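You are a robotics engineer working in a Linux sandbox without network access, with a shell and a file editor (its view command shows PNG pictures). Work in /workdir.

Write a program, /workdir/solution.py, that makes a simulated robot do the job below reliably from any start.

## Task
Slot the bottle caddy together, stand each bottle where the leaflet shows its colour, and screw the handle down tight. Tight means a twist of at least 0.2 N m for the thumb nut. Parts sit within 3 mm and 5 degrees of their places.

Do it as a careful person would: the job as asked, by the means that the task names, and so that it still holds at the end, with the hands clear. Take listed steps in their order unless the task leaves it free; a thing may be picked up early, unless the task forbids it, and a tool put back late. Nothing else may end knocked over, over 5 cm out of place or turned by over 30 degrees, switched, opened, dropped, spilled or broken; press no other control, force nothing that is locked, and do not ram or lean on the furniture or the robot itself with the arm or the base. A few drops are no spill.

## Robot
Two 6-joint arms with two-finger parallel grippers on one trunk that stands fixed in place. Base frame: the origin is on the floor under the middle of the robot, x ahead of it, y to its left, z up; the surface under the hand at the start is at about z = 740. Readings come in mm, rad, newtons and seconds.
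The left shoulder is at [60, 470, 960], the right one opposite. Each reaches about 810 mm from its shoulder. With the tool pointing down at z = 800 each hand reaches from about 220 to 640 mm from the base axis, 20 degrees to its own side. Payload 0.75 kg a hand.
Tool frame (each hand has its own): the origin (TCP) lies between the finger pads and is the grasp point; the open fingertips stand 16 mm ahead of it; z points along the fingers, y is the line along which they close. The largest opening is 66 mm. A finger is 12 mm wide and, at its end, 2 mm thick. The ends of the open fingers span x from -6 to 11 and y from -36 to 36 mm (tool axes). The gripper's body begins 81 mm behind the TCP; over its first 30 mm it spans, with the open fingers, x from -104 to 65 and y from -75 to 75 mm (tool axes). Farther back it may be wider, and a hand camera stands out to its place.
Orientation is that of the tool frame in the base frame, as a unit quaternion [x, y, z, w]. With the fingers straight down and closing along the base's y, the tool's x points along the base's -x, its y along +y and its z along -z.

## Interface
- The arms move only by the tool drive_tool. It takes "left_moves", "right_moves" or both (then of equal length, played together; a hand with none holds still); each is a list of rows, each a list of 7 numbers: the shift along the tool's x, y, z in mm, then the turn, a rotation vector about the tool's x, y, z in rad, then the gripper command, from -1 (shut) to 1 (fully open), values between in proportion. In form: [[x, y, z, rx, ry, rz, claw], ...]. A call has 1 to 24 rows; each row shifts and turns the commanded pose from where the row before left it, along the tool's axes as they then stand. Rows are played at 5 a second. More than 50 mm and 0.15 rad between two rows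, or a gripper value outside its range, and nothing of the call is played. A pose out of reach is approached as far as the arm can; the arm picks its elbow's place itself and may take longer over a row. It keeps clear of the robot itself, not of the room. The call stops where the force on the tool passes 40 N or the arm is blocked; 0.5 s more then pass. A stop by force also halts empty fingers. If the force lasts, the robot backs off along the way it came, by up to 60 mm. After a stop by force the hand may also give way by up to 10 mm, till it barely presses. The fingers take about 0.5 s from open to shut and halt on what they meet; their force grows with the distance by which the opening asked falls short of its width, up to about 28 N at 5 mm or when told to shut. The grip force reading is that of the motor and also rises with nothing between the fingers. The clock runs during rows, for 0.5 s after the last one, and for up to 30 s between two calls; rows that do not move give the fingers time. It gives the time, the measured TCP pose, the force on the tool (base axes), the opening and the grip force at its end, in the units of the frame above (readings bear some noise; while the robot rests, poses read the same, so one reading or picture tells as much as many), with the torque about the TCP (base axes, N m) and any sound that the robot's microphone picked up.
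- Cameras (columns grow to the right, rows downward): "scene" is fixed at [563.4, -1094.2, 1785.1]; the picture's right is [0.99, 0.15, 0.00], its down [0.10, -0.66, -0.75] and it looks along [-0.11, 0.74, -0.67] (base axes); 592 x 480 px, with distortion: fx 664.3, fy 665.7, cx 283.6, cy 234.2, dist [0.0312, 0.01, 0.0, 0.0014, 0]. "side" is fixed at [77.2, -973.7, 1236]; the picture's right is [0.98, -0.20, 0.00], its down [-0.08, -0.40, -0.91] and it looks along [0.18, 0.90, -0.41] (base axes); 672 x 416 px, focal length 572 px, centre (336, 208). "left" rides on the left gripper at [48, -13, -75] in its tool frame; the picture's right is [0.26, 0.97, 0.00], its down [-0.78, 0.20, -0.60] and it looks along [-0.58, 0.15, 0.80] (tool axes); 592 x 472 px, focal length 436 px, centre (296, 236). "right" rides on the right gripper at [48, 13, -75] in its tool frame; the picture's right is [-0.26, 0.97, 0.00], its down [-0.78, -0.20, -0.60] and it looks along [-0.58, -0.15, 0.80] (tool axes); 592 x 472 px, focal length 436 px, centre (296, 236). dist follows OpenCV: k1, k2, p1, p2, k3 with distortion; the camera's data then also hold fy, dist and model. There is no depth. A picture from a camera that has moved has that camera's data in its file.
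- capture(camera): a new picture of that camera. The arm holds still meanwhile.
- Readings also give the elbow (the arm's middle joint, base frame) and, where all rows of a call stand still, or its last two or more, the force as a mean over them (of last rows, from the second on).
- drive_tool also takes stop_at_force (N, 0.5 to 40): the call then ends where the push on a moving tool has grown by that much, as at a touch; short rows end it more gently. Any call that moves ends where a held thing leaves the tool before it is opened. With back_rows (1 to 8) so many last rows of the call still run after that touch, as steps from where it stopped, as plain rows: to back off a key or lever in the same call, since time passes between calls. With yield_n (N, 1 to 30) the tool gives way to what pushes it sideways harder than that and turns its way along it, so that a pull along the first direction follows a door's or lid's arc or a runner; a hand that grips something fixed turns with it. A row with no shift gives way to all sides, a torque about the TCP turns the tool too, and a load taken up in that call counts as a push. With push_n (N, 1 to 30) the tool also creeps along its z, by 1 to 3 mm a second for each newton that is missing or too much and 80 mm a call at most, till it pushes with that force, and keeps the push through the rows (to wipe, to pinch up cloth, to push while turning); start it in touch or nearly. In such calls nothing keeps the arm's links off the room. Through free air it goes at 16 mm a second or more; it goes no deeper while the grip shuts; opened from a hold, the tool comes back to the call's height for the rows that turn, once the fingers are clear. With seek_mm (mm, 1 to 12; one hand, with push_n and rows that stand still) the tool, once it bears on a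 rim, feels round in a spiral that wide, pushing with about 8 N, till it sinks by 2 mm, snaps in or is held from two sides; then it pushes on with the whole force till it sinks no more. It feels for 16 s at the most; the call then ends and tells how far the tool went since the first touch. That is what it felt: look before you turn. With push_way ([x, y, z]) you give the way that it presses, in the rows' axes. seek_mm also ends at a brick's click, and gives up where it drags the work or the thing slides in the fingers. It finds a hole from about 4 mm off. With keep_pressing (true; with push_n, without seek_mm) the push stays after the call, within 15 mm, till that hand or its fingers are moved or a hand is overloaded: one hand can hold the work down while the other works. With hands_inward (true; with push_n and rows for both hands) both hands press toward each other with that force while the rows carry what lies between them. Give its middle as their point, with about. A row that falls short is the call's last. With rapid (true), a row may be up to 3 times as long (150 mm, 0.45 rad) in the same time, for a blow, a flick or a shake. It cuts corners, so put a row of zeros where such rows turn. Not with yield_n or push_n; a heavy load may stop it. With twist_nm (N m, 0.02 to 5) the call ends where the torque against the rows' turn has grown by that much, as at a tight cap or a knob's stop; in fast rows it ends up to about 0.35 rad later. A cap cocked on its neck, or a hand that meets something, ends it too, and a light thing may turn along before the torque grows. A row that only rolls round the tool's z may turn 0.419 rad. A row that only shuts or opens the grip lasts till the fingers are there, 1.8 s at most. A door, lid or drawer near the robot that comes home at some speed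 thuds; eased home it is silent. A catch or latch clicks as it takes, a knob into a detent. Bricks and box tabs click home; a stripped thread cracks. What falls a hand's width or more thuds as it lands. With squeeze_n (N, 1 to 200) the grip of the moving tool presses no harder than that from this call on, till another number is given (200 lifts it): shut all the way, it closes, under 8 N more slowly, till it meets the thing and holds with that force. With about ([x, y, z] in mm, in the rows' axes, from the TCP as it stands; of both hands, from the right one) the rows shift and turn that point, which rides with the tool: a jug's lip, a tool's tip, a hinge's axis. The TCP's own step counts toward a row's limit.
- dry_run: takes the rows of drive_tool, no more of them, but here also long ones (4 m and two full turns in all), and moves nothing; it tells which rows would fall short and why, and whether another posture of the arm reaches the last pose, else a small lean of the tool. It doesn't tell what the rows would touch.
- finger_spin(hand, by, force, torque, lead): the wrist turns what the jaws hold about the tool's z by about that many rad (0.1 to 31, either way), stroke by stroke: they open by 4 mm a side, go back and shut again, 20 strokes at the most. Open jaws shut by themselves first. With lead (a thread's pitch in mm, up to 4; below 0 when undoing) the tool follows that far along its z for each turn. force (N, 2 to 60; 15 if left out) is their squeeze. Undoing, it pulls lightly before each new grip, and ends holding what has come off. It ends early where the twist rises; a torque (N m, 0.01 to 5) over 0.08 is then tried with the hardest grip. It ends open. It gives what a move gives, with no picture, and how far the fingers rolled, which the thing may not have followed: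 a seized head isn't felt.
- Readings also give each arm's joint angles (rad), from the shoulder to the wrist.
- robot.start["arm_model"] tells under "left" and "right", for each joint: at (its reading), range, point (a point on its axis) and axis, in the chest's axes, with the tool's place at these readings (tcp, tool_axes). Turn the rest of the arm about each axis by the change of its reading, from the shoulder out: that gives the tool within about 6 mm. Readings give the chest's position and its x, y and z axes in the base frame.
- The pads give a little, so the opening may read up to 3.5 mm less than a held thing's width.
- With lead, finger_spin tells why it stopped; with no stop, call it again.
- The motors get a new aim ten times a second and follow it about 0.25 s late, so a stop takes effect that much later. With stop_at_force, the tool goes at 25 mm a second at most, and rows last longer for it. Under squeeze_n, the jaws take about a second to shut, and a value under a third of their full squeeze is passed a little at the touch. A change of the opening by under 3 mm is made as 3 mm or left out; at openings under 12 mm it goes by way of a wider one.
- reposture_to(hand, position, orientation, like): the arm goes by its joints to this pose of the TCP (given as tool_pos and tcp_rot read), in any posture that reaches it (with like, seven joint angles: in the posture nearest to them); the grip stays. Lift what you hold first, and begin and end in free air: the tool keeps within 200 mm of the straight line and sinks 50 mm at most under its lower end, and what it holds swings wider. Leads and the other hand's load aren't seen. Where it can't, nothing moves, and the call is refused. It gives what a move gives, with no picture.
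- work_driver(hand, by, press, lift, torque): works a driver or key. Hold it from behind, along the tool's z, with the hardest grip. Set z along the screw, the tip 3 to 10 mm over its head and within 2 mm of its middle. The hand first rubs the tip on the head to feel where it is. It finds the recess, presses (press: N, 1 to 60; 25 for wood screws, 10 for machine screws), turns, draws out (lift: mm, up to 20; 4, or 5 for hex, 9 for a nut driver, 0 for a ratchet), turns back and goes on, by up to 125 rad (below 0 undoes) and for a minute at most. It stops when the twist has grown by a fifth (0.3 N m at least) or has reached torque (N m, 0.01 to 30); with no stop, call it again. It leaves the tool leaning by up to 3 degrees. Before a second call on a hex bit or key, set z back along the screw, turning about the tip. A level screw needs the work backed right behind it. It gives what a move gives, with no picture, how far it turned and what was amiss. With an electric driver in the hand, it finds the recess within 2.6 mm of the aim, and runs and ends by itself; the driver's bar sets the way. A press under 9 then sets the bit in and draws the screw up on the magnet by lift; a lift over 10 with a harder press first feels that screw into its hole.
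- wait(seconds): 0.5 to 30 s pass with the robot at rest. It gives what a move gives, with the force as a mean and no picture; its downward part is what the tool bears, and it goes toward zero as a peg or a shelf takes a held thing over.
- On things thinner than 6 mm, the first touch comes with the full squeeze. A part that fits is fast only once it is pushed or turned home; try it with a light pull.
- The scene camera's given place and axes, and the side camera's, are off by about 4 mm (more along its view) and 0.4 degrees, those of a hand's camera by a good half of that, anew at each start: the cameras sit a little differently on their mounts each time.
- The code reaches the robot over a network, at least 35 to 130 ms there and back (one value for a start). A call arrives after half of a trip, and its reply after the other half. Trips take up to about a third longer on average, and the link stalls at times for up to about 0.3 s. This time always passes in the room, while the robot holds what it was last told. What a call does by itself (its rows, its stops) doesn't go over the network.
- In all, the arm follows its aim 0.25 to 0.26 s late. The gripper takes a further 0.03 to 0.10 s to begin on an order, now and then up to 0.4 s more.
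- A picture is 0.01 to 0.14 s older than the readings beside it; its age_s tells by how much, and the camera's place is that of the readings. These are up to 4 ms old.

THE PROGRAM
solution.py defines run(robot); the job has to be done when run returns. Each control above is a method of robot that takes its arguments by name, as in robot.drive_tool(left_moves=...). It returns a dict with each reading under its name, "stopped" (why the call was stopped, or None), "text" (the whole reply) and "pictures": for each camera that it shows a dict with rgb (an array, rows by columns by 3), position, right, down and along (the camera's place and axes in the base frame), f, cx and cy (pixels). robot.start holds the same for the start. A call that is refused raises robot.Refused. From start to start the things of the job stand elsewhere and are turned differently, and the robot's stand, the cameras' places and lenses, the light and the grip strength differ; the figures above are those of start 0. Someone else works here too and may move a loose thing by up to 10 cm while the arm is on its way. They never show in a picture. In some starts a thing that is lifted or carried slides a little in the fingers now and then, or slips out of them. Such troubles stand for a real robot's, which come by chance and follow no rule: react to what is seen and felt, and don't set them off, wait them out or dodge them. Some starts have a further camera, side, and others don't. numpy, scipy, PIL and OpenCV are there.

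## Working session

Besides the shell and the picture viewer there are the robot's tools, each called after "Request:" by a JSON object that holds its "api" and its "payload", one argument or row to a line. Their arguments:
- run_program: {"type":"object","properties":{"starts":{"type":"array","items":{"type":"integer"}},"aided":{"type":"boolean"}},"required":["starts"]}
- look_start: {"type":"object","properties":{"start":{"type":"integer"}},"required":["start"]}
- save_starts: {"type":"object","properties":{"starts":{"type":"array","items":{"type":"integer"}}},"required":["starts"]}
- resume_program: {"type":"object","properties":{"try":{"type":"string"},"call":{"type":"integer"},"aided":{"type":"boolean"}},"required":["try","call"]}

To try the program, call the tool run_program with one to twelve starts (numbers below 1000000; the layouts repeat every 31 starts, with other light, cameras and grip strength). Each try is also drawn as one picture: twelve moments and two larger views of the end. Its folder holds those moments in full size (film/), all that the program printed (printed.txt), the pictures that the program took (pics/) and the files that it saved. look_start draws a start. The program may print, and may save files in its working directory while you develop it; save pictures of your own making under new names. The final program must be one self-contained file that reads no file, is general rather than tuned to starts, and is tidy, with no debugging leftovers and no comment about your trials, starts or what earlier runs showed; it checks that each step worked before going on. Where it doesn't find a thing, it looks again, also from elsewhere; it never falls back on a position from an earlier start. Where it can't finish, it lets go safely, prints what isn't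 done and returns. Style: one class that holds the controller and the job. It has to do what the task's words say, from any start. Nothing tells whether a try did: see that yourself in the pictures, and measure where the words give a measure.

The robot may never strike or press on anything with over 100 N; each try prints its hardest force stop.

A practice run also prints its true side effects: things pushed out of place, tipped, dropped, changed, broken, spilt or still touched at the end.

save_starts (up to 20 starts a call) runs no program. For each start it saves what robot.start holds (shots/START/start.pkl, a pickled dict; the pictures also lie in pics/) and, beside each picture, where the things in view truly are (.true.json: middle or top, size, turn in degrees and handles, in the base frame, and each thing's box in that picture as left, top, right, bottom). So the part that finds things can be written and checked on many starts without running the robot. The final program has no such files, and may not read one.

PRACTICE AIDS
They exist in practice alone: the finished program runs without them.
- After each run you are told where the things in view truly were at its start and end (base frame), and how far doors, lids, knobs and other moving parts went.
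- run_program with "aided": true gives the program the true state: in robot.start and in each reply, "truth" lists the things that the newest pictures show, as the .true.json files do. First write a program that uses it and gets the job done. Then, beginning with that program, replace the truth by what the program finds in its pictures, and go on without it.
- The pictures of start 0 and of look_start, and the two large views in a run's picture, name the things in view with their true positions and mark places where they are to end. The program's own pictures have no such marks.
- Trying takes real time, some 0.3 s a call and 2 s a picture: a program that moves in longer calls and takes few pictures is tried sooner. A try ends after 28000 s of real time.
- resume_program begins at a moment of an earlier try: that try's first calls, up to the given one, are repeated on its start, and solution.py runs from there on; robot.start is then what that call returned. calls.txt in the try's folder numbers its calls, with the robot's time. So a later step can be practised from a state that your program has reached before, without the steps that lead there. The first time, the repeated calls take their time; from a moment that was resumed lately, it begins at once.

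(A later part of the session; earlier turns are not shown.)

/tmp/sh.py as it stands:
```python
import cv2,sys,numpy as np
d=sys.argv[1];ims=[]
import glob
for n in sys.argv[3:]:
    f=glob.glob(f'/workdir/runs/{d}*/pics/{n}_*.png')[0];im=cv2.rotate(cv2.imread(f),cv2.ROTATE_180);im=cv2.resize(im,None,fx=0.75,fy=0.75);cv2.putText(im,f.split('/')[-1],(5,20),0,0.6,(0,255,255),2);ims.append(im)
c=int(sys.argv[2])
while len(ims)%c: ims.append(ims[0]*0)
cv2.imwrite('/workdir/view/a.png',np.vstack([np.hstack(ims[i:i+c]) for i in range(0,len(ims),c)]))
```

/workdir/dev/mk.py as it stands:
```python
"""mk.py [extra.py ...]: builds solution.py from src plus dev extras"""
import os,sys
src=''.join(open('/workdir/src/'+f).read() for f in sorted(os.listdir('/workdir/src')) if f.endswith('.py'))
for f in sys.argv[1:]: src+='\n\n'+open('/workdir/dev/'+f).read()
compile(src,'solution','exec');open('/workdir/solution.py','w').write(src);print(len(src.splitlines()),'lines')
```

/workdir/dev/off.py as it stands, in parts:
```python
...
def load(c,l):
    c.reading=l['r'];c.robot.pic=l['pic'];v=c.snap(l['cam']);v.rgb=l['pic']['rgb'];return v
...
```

View /workdir/view/a.png

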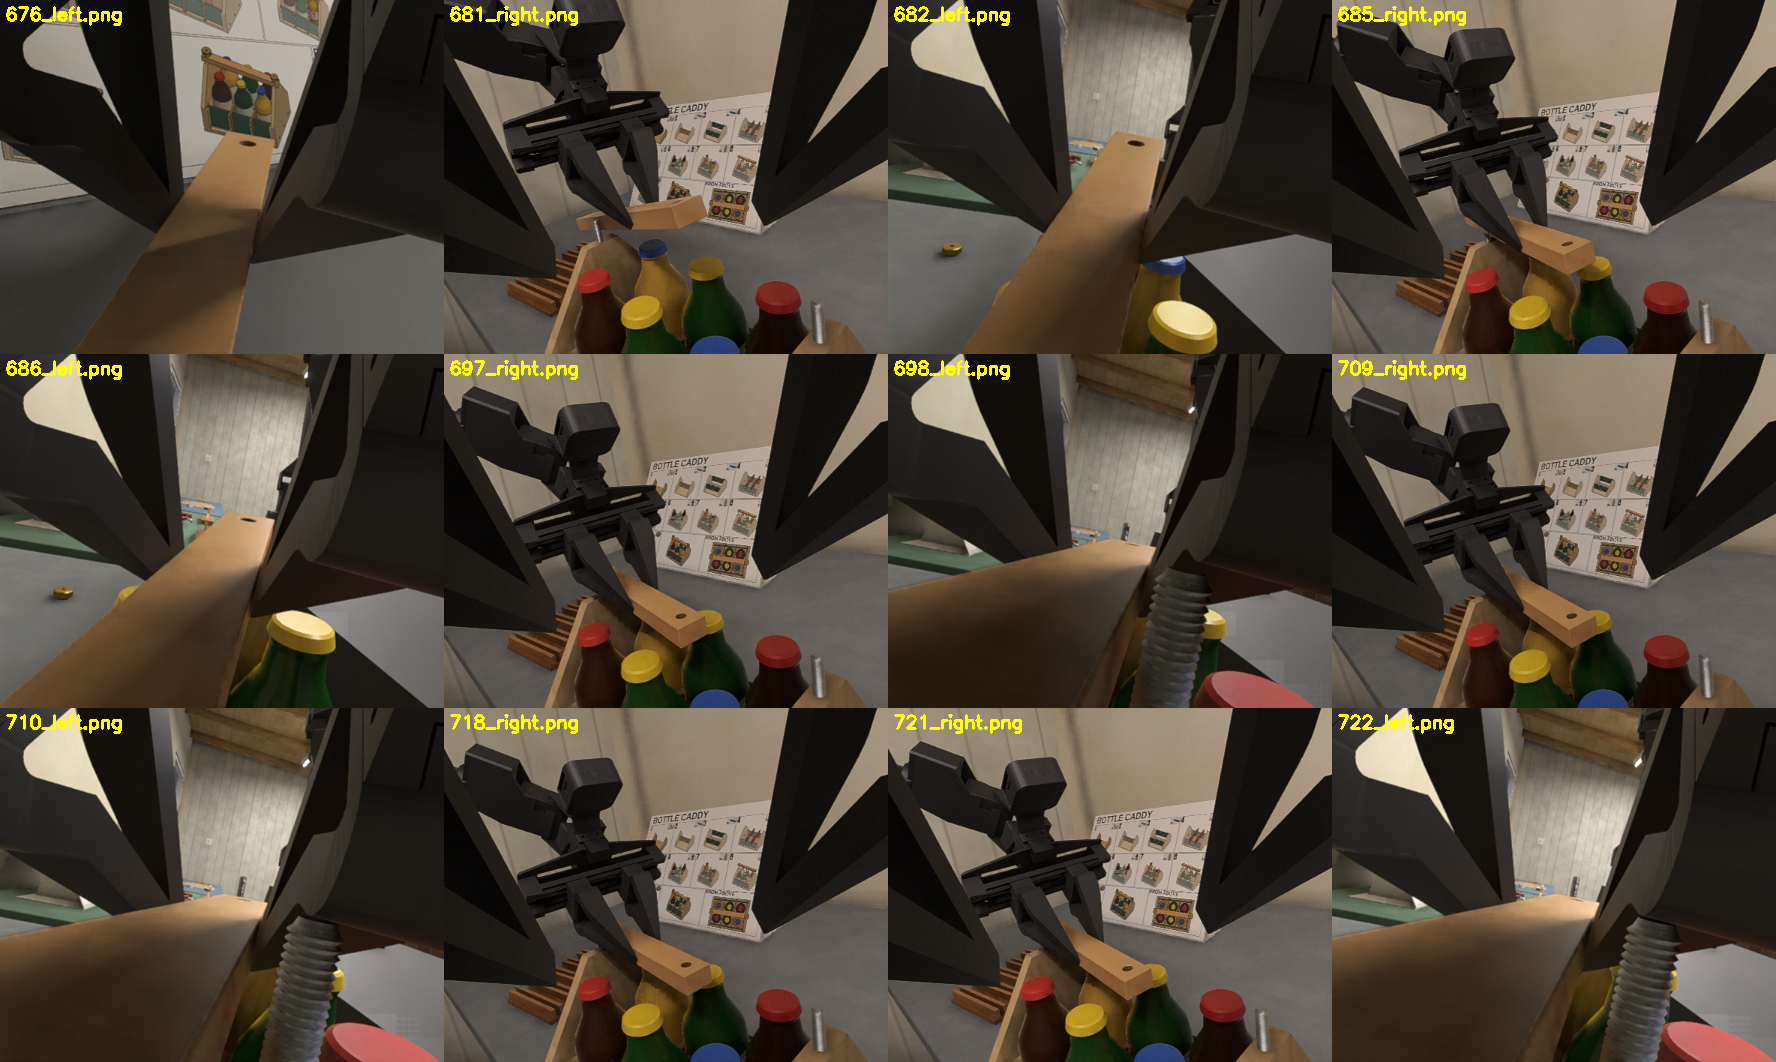

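```bash
cd /workdir && cat src/g_choosing.py
```

```text
    # ------------------------------------------------------------ choosing grips and places

    def make_seats(self):
        """The places in the caddy, in the leaflet's order."""
        cells = [pose(x, y, FLOOR) for y in (CELL / 2, -CELL / 2) for x in (-CELL, 0, CELL)]
        places = {"middle": [pose(z=FLOOR)], "side": [pose(0, side * CELL, FLOOR) for side in (-1, 1)],
                  "cross": [pose(side * CELL / 2, 0, FLOOR, np.pi / 2) for side in (-1, 1)],
                  **{kind: [cell for cell, shown in zip(cells, self.cells) if shown == paint]
                     for kind, paint in BOTTLES.items()},
                  "handle": [pose(z=WALL_TOP)],
                  "nut": [pose(end * STUD_X, 0, THREAD_TOP) for end in (-1, 1)]}
        seats, parts = [], [(self.frame.shape, np.eye(4), 0)]
        for kind in places:
            for local in places[kind]:
                others = parts + [(shape_of(kind), at, 0) for at in places[kind] if at is not local]
                seat = seat_for(kind, self.frame, local, HANDLING[kind].entry, HANDLING[kind].stops)
                seat.costs = np.where(grips(kind).rough[:, None], np.inf, seat.costs + crampedness(kind, local, others))
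                seats.append(seat)
            parts += [(shape_of(kind), at, 0) for at in places[kind]]
        return seats

    def loose(self, *kinds):
        return [thing for thing in self.known(*kinds) if all(seat.thing is not thing for seat in self.seats)]

    def at_seat(self, thing, seat):
        return (np.abs(self.where(thing) - self.where(seat))[:3, 3] < (15, 15, 60)).all()

    def nearer(self, thing):
        return min(HANDS, key=lambda hand: outreach(self.arms[hand].root, self.where(thing)))

    def ease(self, kind, places, seat=None):
        """The least cost, for each hand and grip, of taking a thing from some poses or of seating it there."""
        rise, costs = (seat.entry, seat.costs) if seat else (HANDLING[kind].lift, 0)
        return np.stack([(efforts(self.arms[hand], kind, places, rise, seat is not None) + costs).min(2)
                         for hand in HANDS], 1)

    def stance(self, hand, how, tool, leaving, free, obstacles, limit):
        """The cost, up to limit, of a tool pose, of one with the fingers free, and of some with the thing held."""
        root = self.arms[hand].root
        stages = [(tool, how.opening), (free, how.opening), *((at, how.width) for at in leaving)]
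        postures = [inverse(root, at) for at, _ in stages]
        wrists = np.array([tool, stages[-1][0]]) @ [0, 0, -HAND, 1]
        cost, gap = strain(root, wrists[:, :3]).sum() + max(map(awkwardness, postures)), 25
        cost += sum(4 for side, snag in self.snags if side == hand and stride(snag, tool) < 100)
        for q, (_, width) in zip(postures, stages):
            if cost + tightness(gap) < limit:
                gap = self.room(hand, q, obstacles, gap, width)
        return cost + tightness(gap)

    def way_off(self, hand, thing):
        """The cost of the best way for a thing to leave its place, and the shifts along it.

        A bottle that stands too far out to be raised is first drawn in, just above the table.
        """
        how, arm, at, options = HANDLING[thing.kind], self.arms[hand], self.where(thing), []
        lift, out = how.entry if thing.parent is self.frame else how.lift, (at - arm.root)[:2, 3]
        if thing.kind not in BOTTLES or thing.parent or norm(out) < arm.reach - 2:
            return 0, np.array([pose(z=lift / 2), pose(z=lift)])
        for swing in (0, -5, 5, -10, 10):
            inward = pose(yaw=swing * DEG)[:2, :2] @ unit(out) * (arm.reach - 12) - out
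            shifts = np.array([*(pose(*part * inward, 14) for part in (0.1, 0.4, 0.7, 1)), pose(*inward, lift)])
            room = clearance([(shape_of(thing.kind), place) for place in shifts[1:] @ at], self.obstacles([thing]), 25)
            options.append((abs(swing) / 3 + tightness(room), shifts))
            if room >= 25:
                break
        return min(options, key=lambda option: option[0])

    def ways(self, hand, thing, grip, seat, limit, since=None, spare=0.0):
        """The costs, under limit, and turns in which to take a thing or to put it in a seat, the best first.

        Those are left out that cost more than spare over the best; rolling the wrist from the pose since costs too.
        """
        at, arm, kind = self.where(seat or thing), self.arms[hand], thing.kind
        ways, turns, obstacles, held = [], grips(kind).turns, self.obstacles([thing]), squared(kind, grip)
        tools = at @ turns @ (held if seat else grip)
        toll, shifts = (0, [pose(z=seat.entry / 2), pose(z=seat.entry)]) if seat else self.way_off(hand, thing)
        extras = np.full(len(tools), np.inf if lies(at) else toll + overload(arm, kind, at, seat is not None))
        if since is not None:
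            extras += [0.15 * (inverse(arm.root, tool)[5] - inverse(arm.root, since)[5]) ** 2 for tool in tools]
        bounds = extras + strain(arm.root, (tools @ [0, 0, -HAND, 1])[:, :3])
        for index in np.argsort(bounds):
            if bounds[index] < limit:
                tool, extra = tools[index], extras[index]
                free = raised(tool, RETREAT) if seat else tool @ pose(z=-HANDLING[kind].back)
                cost = extra + self.stance(hand, HANDLING[kind], tool, shifts @ tool, free, obstacles, limit - extra)
                if cost < limit and not seat and held is not grip:
                    cost += (10 - clearance([(shape_of(kind), tool @ inv(held))], obstacles, 10)) / 4
                if cost < limit:
                    ways.append((cost, turns[index]))
                    limit = min(limit, cost - 0.1 + spare)
        return sorted(ways, key=lambda way: way[0])

    def taking(self, thing):
        """What it costs to take a thing from among the others, for each hand and grip."""
        return np.array([[min((cost for cost, _ in self.ways(hand, thing, grip, None, 25)), default=np.inf)
                          for grip in grips(thing.kind).tools] for hand in HANDS])

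    def choose(self, things, seat, limit=45.0):
        """The best thing, hand and grip for a seat, or None."""
        kind, best, options = seat.kind, None, []
        costs, there = grips(kind).costs, self.ease(kind, self.where(seat), seat)[0]
        for thing in things:
            bounds = there + self.ease(kind, self.where(thing))[0]
            options += [(bound, thing, *index) for index, bound in np.ndenumerate(bounds)]
        for bound, thing, side, index in sorted(options, key=lambda option: option[0]):
            if bound >= limit:
                break
            hand, grip = HANDS[side], grips(kind).tools[index]
            for taking, turn in self.ways(hand, thing, grip, None, limit - there[side, index])[:1]:
                since = self.where(thing) @ turn @ grip
                for setting, _ in self.ways(hand, thing, grip, seat, limit - costs[index] - taking, since)[:1]:
                    limit = costs[index] + taking + setting
                    best = SimpleNamespace(thing=thing, hand=hand, grip=turn @ grip, cost=limit)
        return best

    def choose_rearing(self, thing, at, limit):
        """The best hand, tool poses and end pose for standing up a bottle that lies at a pose, or None.

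        As the bottle pivots between the pads, its cap creeps across them, so the hand had better turn along.
        """
        how, obstacles, best = pinching(HANDLING[thing.kind].width - 2), self.obstacles([thing]), None
        walls, cap = [(shape_of("table"), np.eye(4), -4), *obstacles], pose(z=HANDLING[thing.kind].pinch - 1)
        leans = np.radians(list(product((-120, -90, -60, 60, 90, 120), (0, -25, 25, -40, 40))))
        for slide in (0, 30, 60, 100):
            poses = rearing(at, slide)
            parts = np.r_[0, 0, np.linspace(0, 1, len(poses) - 2)]
            room = clearance([(thing.shape, place) for place in poses[2:]], obstacles, 25)
            base = slide / 20 + min(tightness(room), 30) + max(self.overhang(poses[-1, :3, 3]) + 30, 0) / 2
            for hand, spin, (first, last) in product(HANDS, np.arange(0, 360, 15) * DEG, leans):
                cost = base + 20 * (np.sin(first) - np.sin(last)) ** 2 + 20 * (at @ pointing(spin))[2, 1] ** 2
                if cost >= limit:
                    continue
                tools = poses @ [cap @ pointing(spin, first + part * (last - first)) @ pose(-2) for part in parts]
                cost += 2 * np.ptp([inverse(self.arms[hand].root, tool)[5] for tool in tools[::3]]) ** 2
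                for tool, leaving in ((tools[0], []), (tools[-1], list(tools[2:-1]))):
                    if cost < limit:
                        free = tool @ pose(z=-how.back)
                        cost += self.stance(hand, how, tool, leaving, free, walls, limit - cost)
                if cost < limit:
                    best, limit = SimpleNamespace(hand=hand, how=how, tools=tools, end=poses[-1], cost=cost), cost
        return best

    def choose_haul(self, thing, at, limit=50.0):
        """The hand, tool poses and end pose for drawing a fallen bottle to where it can be stood up, or None."""
        how, obstacles = pinching(2 * thing.shape.high[0]), self.obstacles([thing])
        walls, gap = [(shape_of("table"), np.eye(4), -4), *obstacles], clearance([(thing.shape, at)], obstacles, 8)

        def effort(hand, tool, spent):
            return spent + self.stance(hand, how, tool, [], tool @ pose(z=-how.back), walls, limit - spent)
        holds = [(effort(hand, at @ grip, cost), hand, grip) for (cost, grip), hand in product(body_grips(at), HANDS)]
        holds = sorted((hold for hold in holds if hold[0] < limit), key=lambda hold: hold[0])[:20]
        best, least = None, 30
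        for toll, poses in hauls(at):
            room = clearance([(thing.shape, place) for place in poses], obstacles, 8)
            if toll > least - 5 or room < gap - 1 or self.overhang(carry(poses[-1], BELLY)) > -40:
                continue
            for cost, hand, grip in holds:
                rolled = np.ptp([inverse(self.arms[hand].root, tool)[5] for tool in poses @ grip])
                if rolled < 2 and all(effort(hand, tool, cost / 2) < limit for tool in poses[2::2] @ grip):
                    sequel = self.choose_rearing(thing, poses[-1], min(least - toll, 18))
                    if sequel:
                        best = SimpleNamespace(hand=hand, how=how, tools=poses @ grip, end=poses[-1])
                        least = toll + sequel.cost
                    break
        return best

    def choose_stray_grip(self, thing, limit=60.0):
        """The best hand, grip and way of handling for a board or the handle that has gone astray, if any."""
        at, best = self.where(thing), (None, None, None)
        walls = [(shape_of("table"), np.eye(4), 0), *self.obstacles([thing])]
        for (cost, grip, how), hand in product(stray_grips(thing.kind), HANDS):
            tool = at @ grip
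            if cost < limit and tool[2, 2] < -0.5 and tip_height(tool) > TABLE - 1:
                leaving, free = [raised(tool, height) for height in (25, 50, 75)], tool @ pose(z=-how.back)
                cost += self.stance(hand, how, tool, leaving, free, walls, limit - cost)
                if cost < limit:
                    best, limit = (hand, grip, how), cost
        return best

    def seating_grips(self, hand, thing, seat):
        """The grips with which a hand can put a thing in a seat, each after its cost, the best first."""
        choice = grips(thing.kind)
        options = [(base + cost, turn @ grip) for base, grip in zip(choice.costs, choice.held)
                   for cost, _ in self.ways(hand, thing, grip, seat, 45)[:1] for turn in choice.turns]
        return sorted(options, key=lambda option: option[0])

    def choose_meeting(self, giver, seat, limit=120.0):
        """The best pose in the air for passing a held thing to the other hand, and that hand's grip, if any.

        That hand is either to put the thing in a seat or to return it for a grip with which this one can.
        """
        taker, thing, best = OTHER[giver], self.arms[giver].held, (None, None)
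        how, held, obstacles = pinching(HANDLING[thing.kind].width), inv(thing.local), self.obstacles([thing])
        giving, direct = (giver, held, self.arms[giver].how), self.seating_grips(taker, thing, seat)
        onward = self.seating_grips(giver, thing, seat) or [(cost + 20, grip) for cost, grip in direct]
        options = [(cost + passing(giving, (taker, grip, how)), grip) for cost, grip in direct]
        for cost, grip, each in stray_grips(thing.kind, (22, 12) if thing.kind == "handle" else (22,)):
            cost += 10 + passing(giving, (taker, grip, how)) if each.width == how.width else np.inf
            if cost < limit and onward:
                cost += min(more + passing((taker, grip, how), (giver, last, how)) for more, last in onward[:24])
                options.append((cost, grip))
        for base, grip in sorted(options, key=lambda option: option[0]):
            if base >= limit - 8:
                break
            ways = [(held + grip)[:3, 2], ((held - grip) @ [0, 0, -HAND, 1])[:3]]
            between = Rotation.align_vectors([-UP, [0, SIDE[giver], 0]], unit(np.array(ways)))[0].as_matrix()
            for x, z, yaw, lean in product((340, 420), (1000, 1070), (0, -25, 25), (0, 25)):
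                at = pose(x, 0, z, yaw * DEG, -lean * DEG) @ pose_of(between, 0) @ pose(*-thing.shape.middle)
                cost = base + tightness(clearance([(thing.shape, at)], obstacles) - 25)
                for hand, tool, each in (giving, (taker, grip, how)):
                    if cost < limit:
                        free = at @ tool @ pose(z=-each.back)
                        cost += self.stance(hand, each, at @ tool, [], free, obstacles, limit - cost)
                if cost < limit:
                    best, limit = (at, grip), cost
        return best

    def overhang(self, points):
        """How far points lie outside the area that is surely table."""
        return (points[..., :2] @ self.table[:, :2].T + self.table[:, 2]).max(-1)

    def spots(self, thing, keep_out):
        """Free places for a thing, on the table or in the stand, and what their crowding and distance cost."""
        if thing.kind in BOARDS:
            slots = self.free([spot_for(thing.kind, self.stand, local) for local in STAND_SLOTS], *BOARDS)
            return np.array([self.where(slot) for slot in slots]), np.zeros(len(slots))
        at = self.where(thing)
        places = (np.arange(220, 720, 20)[:, None] + 1j * np.arange(-600, 600, 20)).reshape(-1, 1)
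        places = level_poses(places, np.exp(1j * np.arange(0, 1 if thing.shape.round else 180, 20) * DEG))
        feet = np.c_[thing.shape.corners, np.ones(len(thing.shape.corners))] @ places.swapaxes(1, 2)
        gaps = [ground_gaps(thing.shape, places, shape, other) - allowance
                for shape, other, allowance in self.obstacles([thing]) + keep_out]
        gaps = np.min([*gaps, -10 - self.overhang(feet).max(1)], 0).clip(0, 80)
        costs = ((80 - gaps) / 25) ** 2 + norm(places[:, :3, 3] - at[:3, 3], axis=1) / 250
        places, costs = list(places[gaps > 15]), list(costs[gaps > 15])
        if thing.kind == "nut" and not self.open_seats("handle"):
            places += [self.where(self.frame) @ pose(x, 0, HANDLE_TOP) for x in range(-70, 71, 35)]
            costs += [6.0] * 5
        return np.array(places), np.array(costs)

    def refuge(self, thing):
        """A free place on the table that a hand reaches well, or else the place where a thing is."""
        places, costs = self.spots(thing, [])
        if not len(places):
            return spot_for(thing.kind, None, pose(*thing.local[:2, 3], TABLE, heading(thing.local)))
        costs += self.ease(thing.kind, places, spot_for(thing.kind, None, None)).min((1, 2))
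        return spot_for(thing.kind, None, places[costs.argmin()])

    def choose_spot(self, thing, seats, keep_out=()):
        """The plan and the free place to which to take a thing, so that it goes on well to one of some seats."""
        kind, (places, costs), taking = thing.kind, self.spots(thing, list(keep_out)), self.taking(thing)
        parent, best, least = self.stand if kind in BOARDS else None, (None, None), np.inf
        if len(places):
            seating = np.min([self.ease(kind, self.site @ seat.local, seat) for seat in seats], 0)
            bounds = (costs + (self.ease(kind, places, spot_for(kind, None, None)) + taking).min((1, 2))
                      + (self.ease(kind, places) + seating).min((1, 2)).clip(0, 50))
            for _ in range(25):
                index = bounds.argmin()
                if bounds[index] >= least - 4:
                    break
                spot = spot_for(kind, parent, inv(self.where(parent)) @ places[index])
                plan = self.choose([thing], spot)
                cost = costs[index] + plan.cost + min((self.taking(spot) + seating).min(), 50) if plan else np.inf
                if cost < least:
                    best, least = (plan, spot), cost
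                bounds[outreach(places[index], places) < 30] += 100
        return best

    def workplace_costs(self, frames, kinds):
        """What it would cost to fill the open seats of some kinds with the frame at each of some poses."""
        total, batches = np.zeros(len(frames)), np.array_split(frames, 10)
        for kind in filter(self.loose, kinds):
            things = self.loose(kind)
            seats = self.open_seats(kind)[:len(things)]
            there = np.array([np.vstack([self.ease(kind, batch @ seat.local, seat) for batch in batches])
                              for seat in seats])
            there += 3 * (there - 15).clip(0)
            here = self.ease(kind, [self.where(thing) for thing in things])
            if kind not in ROUND:
                here = np.minimum(here + 25, [self.taking(thing) for thing in things])
            if kind in BOARDS:
                here[:, HANDS.index(OTHER[self.nearer(self.stand)])] = np.inf
            here -= here.min((1, 2), keepdims=True)
            costs = (there + here[:, None, None]).min((3, 4))
            if kind not in BOARDS:
                regripped = 6 + (there.min(3) + here.min(2)[:, None, None]).min(3)
                costs = np.minimum(np.minimum(costs, regripped), HANDLING[kind].relay + there.min((2, 3)))
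            total += np.min([costs[order, range(len(seats))].sum(0)
                             for order in permutations(range(len(things)), len(seats))], 0)
        return total

    def berth_gaps(self, thing, frames):
        return ground_gaps(self.frame.shape, frames, thing.shape, self.where(thing))

    def terrain(self):
        """Charts of what it costs to pass a place with the frame, to clear it for work, and to hold a wall there."""
        frames = level_poses(PLACES, WAYS)
        feet = np.c_[box(-100, 100, -65, 65, 0, 0)[:4], np.ones(4)]
        brink, fixed, clutter, clearing = self.overhang(feet @ frames.swapaxes(1, 2)).max(1).clip(0), 1, 0, 0
        for thing in self.loose("stand", "leaflet", *BOARDS):
            fixed = np.minimum(fixed, self.berth_gaps(thing, frames) / (50 if thing is self.leaflet else 25))
        for thing in self.loose(*ROUND, "handle"):
            gaps, effort = self.berth_gaps(thing, frames), (self.taking(thing) + grips(thing.kind).costs).min()
            cost = min(effort / 2, 21) + (2 if thing.kind == "nut" else 4)
            clutter += cost * ((35 - gaps) / 20).clip(0, 1)
            clearing += cost * ((ELBOW_ROOM + 10 - gaps) / 20).clip(0, 1) * (thing.kind in BOTTLES)
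        hazards = brink + (4 - 4 * fixed) ** 2
        clearing += hazards + ((325 - frames[:, 0, 3]).clip(0) / 8) ** 2 + (frames[:, 1, 3] / 70) ** 2
        hazards = (hazards + clutter).reshape(PLACES.shape)
        hazards[[0, -1]] = hazards[:, [0, -1]] = 100
        holds = [(self.ease("frame", frames @ wall(end)) + grips("frame").costs / 2).min(2).T for end in (1, -1)]
        return SimpleNamespace(hazards=hazards, clearing=clearing.reshape(PLACES.shape),
                               holds=np.concatenate(np.reshape(holds, (2, 2, *PLACES.shape)), 3))

    def stage_charts(self, terrain):
        """For each stage that is still to do, the charts of doing it where the frame is, and of dragging it first."""
        charts, chart, free = [], 0, terrain.hazards < 80
        for kinds in reversed(STAGES):
            if self.open_seats(*kinds):
                work = np.full(PLACES.shape, np.inf)
                work[free] = self.workplace_costs(level_poses(PLACES[free], WAYS[free]), kinds)
                staying = 1.5 * work.clip(0, 150) + terrain.clearing + chart
                chart = prospects(terrain, staying)
                charts.insert(0, (staying, chart))
        return charts

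    def choose_drag(self, end, path, but):
        """The best hand and grip, in the frame's own axes, for a drag, or None."""
        best, limit, obstacles = None, 25.0, self.obstacles([self.frame, *but])
        for hand, turn, index in product(HANDS, grips("frame").turns, np.argsort(grips("frame").costs)):
            grip, cost = wall(end) @ turn @ grips("frame").tools[index], grips("frame").costs[index]
            for at in path[::4]:
                free = at @ grip @ pose(z=-HANDLING["frame"].back)
                cost += self.stance(hand, HANDLING["frame"], at @ grip, [], free, obstacles, 2 * (limit - cost)) / 2
            if cost < limit:
                best, limit = (hand, grip), cost
        return best
```

```bash
cd /workdir && python dev/mk.py dbg.py
```

```text
2669 lines
```

Request:
{"api": "run_program", "payload": {
  "starts": [338,340],
  "aided": true
}}

```text
start 338: the program ran to its end; ended at 1381 s after 817 calls; force stops 0; side effects: none; picture: runs/065_start338/film.png
truly, at the start (base frame, mm): caddy frame middle [535.0, 34.0, 834.0], turned 171.0 degrees; side board middle [411.0, 335.0, 779.0], turned -95.0 degrees; side board middle [449.0, 331.0, 779.0], turned -95.0 degrees; middle board middle [487.0, 328.0, 779.0], turned -95.0 degrees; cross board middle [525.0, 325.0, 779.0], turned -95.0 degrees; cross board middle [562.0, 321.0, 779.0], turned -95.0 degrees; bitter stubby bottle middle [228.0, -315.0, 812.0], turned -12.0 degrees; bitter stubby bottle middle [621.0, -213.0, 812.0], turned 37.0 degrees; cider stubby bottle middle [502.0, -177.0, 812.0], turned 24.0 degrees; cider stubby bottle middle [326.0, -84.0, 812.0], turned -95.0 degrees; ginger stubby bottle middle [433.0, -278.0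, 812.0], turned 70.0 degrees; ginger stubby bottle middle [318.0, -177.0, 812.0], turned 175.0 degrees; handle bar middle [668.0, 364.0, 747.0], turned 88.0 degrees; thumb nut middle [378.0, 79.0, 747.0], turned 149.0 degrees; thumb nut middle [428.0, -107.0, 747.0], turned -48.0 degrees; board stand middle [487.0, 328.0, 751.0], turned -95.0 degrees
truly, at the end (base frame, mm): caddy frame middle [323.0, -54.0, 834.0], turned 76.0 degrees; side board middle [389.0, -71.0, 783.0], turned -104.0 degrees; side board middle [256.0, -39.0, 783.0], turned -104.0 degrees; middle board middle [322.0, -55.0, 783.0], turned -103.0 degrees; cross board middle [315.0, -88.0, 783.0], turned 167.0 degrees; cross board middle [331.0, -22.0, 783.0], turned 166.0 degrees; bitter stubby bottle middle [339.0, -128.0, 824.0], turned 50.0 degrees; bitter stubby bottle middle [306.0, 21.0, 824.0], turned 80.0 degrees; cider stubby bottle middle [357.0, -63.0, 824.0], turned 57.0 degrees; cider stubby bottle middle [290.0, -46.0, 824.0], turned -94.0 degrees; ginger stubby bottle middle [371.0, 4.0, 824.0], turned 116.0 degrees; ginger stubby bottle middle [274.0, -113.0, 824.0], turned 117.0 degrees; handle bar middle [323.0, -55.0, 912.0], turned 76.0 degrees; thumb nut middle [349.0, 54.0, 927.0], turned -11.0 degrees; thumb nut middle [296.0, -162.0, 927.0], turned 26.0 degrees; board stand middle [486.0, 328.0, 751.0], turned -95.0 degrees
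The caddy is assembled, filled and screwed tight.
bottles 0.7,-0.8|-0.2,-0.0  -0.6,-1.2|-0.5,-1.2  1.3,-0.4|0.7,0.6  0.4,0.2|0.1,0.6  -0.6,-0.9|-1.1,-0.7  0.8,0.9|-0.1,1.5 twists [0.37, 0.37]
calls 817 looks 316 cpu 190

start 340: the program ran to its end; ended at 1535 s after 870 calls; force stops 0; side effects: none; picture: runs/065_start340/film.png
truly, at the start (base frame, mm): caddy frame middle [503.0, -15.0, 834.0], turned 20.0 degrees; side board middle [374.0, 263.0, 779.0], turned -99.0 degrees; side board middle [411.0, 257.0, 779.0], turned -99.0 degrees; middle board middle [449.0, 251.0, 779.0], turned -99.0 degrees; cross board middle [486.0, 245.0, 779.0], turned -99.0 degrees; cross board middle [524.0, 239.0, 779.0], turned -99.0 degrees; bitter stubby bottle middle [405.0, -260.0, 812.0], turned -124.0 degrees; bitter stubby bottle middle [441.0, -376.0, 812.0], turned -31.0 degrees; cider stubby bottle middle [356.0, -555.0, 812.0], turned -167.0 degrees; cider stubby bottle middle [345.0, -409.0, 812.0], turned -20.0 degrees; ginger stubby bottle middle [272.0, -183.0, 812.0], turned 171.0 degrees; ginger stubby bottle middle [569.0, -190.0, 812.0], turned 28.0 degrees; handle bar middle [598.0, 314.0, 747.0], turned 90.0 degrees; thumb nut middle [283.0, -91.0, 747.0], turned -70.0 degrees; thumb nut middle [323.0, 134.0, 747.0], turned -81.0 degrees; board stand middle [449.0, 251.0, 751.0], turned -99.0 degrees
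truly, at the end (base frame, mm): caddy frame middle [323.0, -62.0, 834.0], turned 91.0 degrees; side board middle [255.0, -63.0, 783.0], turned -89.0 degrees; side board middle [391.0, -60.0, 783.0], turned -89.0 degrees; middle board middle [323.0, -62.0, 783.0], turned -89.0 degrees; cross board middle [324.0, -96.0, 783.0], turned 2.0 degrees; cross board middle [322.0, -27.0, 783.0], turned 1.0 degrees; bitter stubby bottle middle [288.0, 6.0, 824.0], turned -35.0 degrees; bitter stubby bottle middle [358.0, -129.0, 824.0], turned 47.0 degrees; cider stubby bottle middle [289.0, -63.0, 824.0], turned -134.0 degrees; cider stubby bottle middle [357.0, -61.0, 824.0], turned 27.0 degrees; ginger stubby bottle middle [356.0, 7.0, 824.0], turned -171.0 degrees; ginger stubby bottle middle [290.0, -131.0, 824.0], turned 133.0 degrees; handle bar middle [323.0, -63.0, 912.0], turned 92.0 degrees; thumb nut middle [325.0, -173.0, 927.0], turned -50.0 degrees; thumb nut middle [320.0, 49.0, 927.0], turned -177.0 degrees; board stand middle [451.0, 251.0, 751.0], turned -99.0 degrees
Trouble: the nut slipped out of the left hand
The caddy is assembled, filled and screwed tight.
bottles 0.4,-0.9|-0.4,0.0  0.4,0.1|0.4,-0.0  1.3,-0.3|0.6,-0.2  -0.4,0.3|0.4,0.2  -0.4,0.1|-0.4,0.2  0.6,-0.4|0.4,-0.2 twists [0.36, 0.22, 0.35]
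calls 870 looks 326 cpu 214
```

```bash
cd /workdir && python - <<'E'
import json,numpy as np
np.set_printoptions(precision=2,suppress=True)
# tool from camera
r=np.array([0.26,0.97,0]);d=np.array([-0.78,0.20,-0.60]);a=np.array([-0.58,0.15,0.80]);M=np.c_[r,d,a];u,_,v=np.linalg.svd(M);M=u@v
for n in (663,670,672,676,682,686,689,692,695,698,701,704,707,710,713,716,719,722):
    j=json.load(open(f'runs/064_start338/pics/{n}_left.json'));R=np.c_[j['right'],j['down'],j['along']]@M.T;p=np.array(j['position'])-R@[48,-13,-75]
    print(n,p.round(1),'z',R[:,2],'y',R[:,1])
E
grep -n "FILL handle" runs/065_start338/log.txt; awk '/FILL handle/{f=1} f' runs/065_start338/log.txt | grep -v "drive_\|repost" | head -40 | cut -c1-230
```

```text
663 [108.6  49.7 991.1] z [ 0.47 -0.47 -0.75] y [0.72 0.69 0.02]
670 [651.2 421.6 805.9] z [ 0.24 -0.36 -0.9 ] y [0.85 0.52 0.01]
672 [688.3 415.8 792.2] z [ 0.23 -0.35 -0.91] y [0.85 0.52 0.02]
676 [699.1 398.9 790.6] z [ 0.24 -0.35 -0.9 ] y [0.85 0.52 0.02]
682 [339.2  15.4 945.2] z [-0.27 -0.6  -0.75] y [ 0.9  -0.44  0.02]
686 [340.7  21.4 922.5] z [-0.29 -0.61 -0.73] y [ 0.9  -0.44  0.01]
689 [346.5  27.9 925.8] z [-0.32 -0.67 -0.67] y [ 0.91 -0.42 -0.01]
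692 [344.9  28.7 925.5] z [-0.32 -0.67 -0.67] y [ 0.9  -0.43 -0.  ]
695 [343.5  28.5 925.7] z [-0.32 -0.67 -0.67] y [ 0.9  -0.43 -0.  ]
698 [342.1  26.5 912.4] z [-0.32 -0.67 -0.66] y [ 0.9  -0.43  0.  ]
701 [345.   24.  912.7] z [-0.32 -0.69 -0.65] y [ 0.91 -0.41 -0.01]
704 [342.7  27.2 911.9] z [-0.32 -0.67 -0.66] y [ 0.9  -0.43 -0.  ]
707 [345.2  25.3 912.9] z [-0.31 -0.7  -0.65] y [ 0.91 -0.4  -0.01]
710 [344.6  26.2 911.8] z [-0.32 -0.68 -0.67] y [ 0.9  -0.43  0.  ]
713 [347.   24.  912.8] z [-0.31 -0.7  -0.65] y [ 0.92 -0.4  -0.  ]
716 [344.6  29.1 911.8] z [-0.32 -0.67 -0.67] y [ 0.9  -0.43 -0.  ]
719 [347.3  27.  912.6] z [-0.31 -0.69 -0.65] y [ 0.91 -0.4  -0.01]
722 [346.3  27.5 911.8] z [-0.32 -0.67 -0.67] y [ 0.9  -0.43 -0.  ]
849:[597] FILL handle[325.4 -55.1 905. ]
[597] FILL handle[325.4 -55.1 905. ]
[597] PICK handle96 left lean28 cost10 at[669.9 365.4]
[597] TAKE_HOLD left handle[669.9 365.4 740.3] 
[603]   look#260 l han97/91 | moved []
[605] take_hold -> True
[607]   look#261 l han86/91 | moved ['han[ 0.5 -0.1  1.  -0.1 -1.4 -0.1]']
[607] pick -> True
[607] DELIVER left handle[325.4 -55.1 905. ]
[612]   look#262 r fra76/60 han86/92 sta82/88 cid59/72 bit66/82 gin75/87 cid68/87 bit73/83 gin73/82 | moved ['han[ 4.4  0.8 -1.   0.9  1.4  0.2]']
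[613]   look#263 l han85/89 fra80/60 sid83/55 cid73/79 gin97/83 cid63/61 | moved ['han[ 0.3 -0.8  0.5 -0.4 -0.4 -0.2]']
[615]   look#264 r fra81/35 han85/90 sta82/88 cid59/65 bit64/82 gin75/88 cid68/87 bit72/70 gin78/75 | moved ['han[-0.4  0.3 -0.2  0.2  0.3  0.1]']
[616]   look#265 l han86/89 fra80/60 sid76/72 cid72/78 cid61/76 | moved ['han[ 0.2 -0.4  0.1 -0.3 -0.3 -0.1]']
[616]   misfit handle h194 [ 2.7 -0.5] tilt 0.2
[618]   look#266 r fra79/35 han87/91 sta83/88 cid57/62 bit65/82 gin75/88 cid68/85 bit71/72 gin79/66 | moved ['han[0.1 0.3 0.  0.1 0.2 0.1]']
[619]   look#267 l han82/89 fra75/60 sid73/65 cid74/65 cid63/76 | moved ['han[ 0.1 -0.2 -0.  -0.2 -0.2 -0.1]']
[619]   misfit handle h194 [1.  1.8] tilt 0.2
[621]   look#268 r fra88/35 han87/91 sta83/89 cid62/62 bit64/83 gin75/88 cid68/86 bit75/78 gin83/86 | moved ['han[-0.2  0.2 -0.2  0.1  0.3  0. ]']
[622]   look#269 l han88/92 fra79/60 sid51/58 cro69/60 !cid65/22 cid76/63 gin63/88 | moved ['han[ 0.2 -0.3  0.3 -0.2 -0.2 -0.1]']
[622]   misfit handle h179 [1.1 0.7] tilt 0.1
[624]   look#270 r fra88/60 han88/91 sta83/91 cid61/52 bit65/83 gin75/82 cid67/86 bit81/50 gin75/76 | moved ['han[ 0.   0.1 -0.3  0.1  0.6 -0. ]']
[625]   look#271 l han89/86 fra69/60 sid46/60 cro61/60 cid67/45 cid74/64 bit70/89 gin65/84 | moved ['han[ 0.1 -0.2  0.2 -0.2 -0.1 -0.1]']
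[625]   misfit handle h165 [1.3 0.2] tilt 0.0
[628]   look#272 r fra88/60 han87/88 sta82/91 cid56/56 bit66/83 gin71/87 cid66/85 bit80/46 gin58/80 | moved []
[629]   look#273 l fra72/60 han82/87 sid70/61 cid65/58 gin69/83 cid61/74 bit67/76 | moved []
[629] deliver -> True
[629]   misfit handle h165 [1.4 0.5] tilt 0.2
[629] FILL nut[352.8  52.6 925.6]
[629] PICK nut144 left lean0 cost3 at[560.2 500.1]
[629] TAKE_HOLD left nut[560.2 500.1 739.9] 
[634]   look#274 l sta69/88 nut62/91 | moved []
[636] take_hold -> True
[638]   look#275 l nut73/92 sta76/60 | moved ['nut[-0.4 -0.4  0.2 -0.1  0.1  0. ]']
[638] pick -> True
[638] DELIVER left nut[352.8  52.6 925.6]
[642]   look#276 r fra85/84 han93/93 sta84/91 mid70/70 cro67/37 cid83/60 bit66/85 gin62/90 cid70/90 bit80/58 gin64/82 nut65/90 | moved ['nut[ 0.4  0.4 -0.6  0.2 -0.1 -0. ]']
[643]   look#277 l nut72/91 fra76/89 han76/91 sid64/32 sid52/42 cro70/68 cid63/58 bit84/60 bit62/75 gin54/31 | moved ['nut[-0.2 -0.3 -0.2 -0.3  0.2  0. ]']
[645]   look#278 r fra87/84 han90/93 sta84/91 mid74/70 cid82/61 bit66/86 gin64/91 cid71/90 bit80/59 gin64/82 nut66/88 | moved ['nut[ 0.2  0.2 -0.1  0.4 -0.3 -0. ]']
[646]   look#279 l nut74/85 fra80/91 han77/89 sid64/35 cid70/63 bit91/75 gin74/59 bit66/77 | moved ['nut[-0.1 -0.1 -0.  -0.3  0.3 -0. ]']
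[646]   misfit nut h193 [ 0.9 -1.9] tilt 0.2
[648]   look#280 r fra85/84 han91/93 sta84/90 mid77/79 cro64/34 cid81/58 bit68/86 gin62/90 cid71/90 bit81/60 gin65/81 nut70/89 | moved ['nut[ 0.1  0.1  0.1  0.3 -0.2 -0. ]']
```

```bash
cd /workdir && python /tmp/sh.py 064_start338 3 663 664 670 672 676 682
```

```text
(no output)
```

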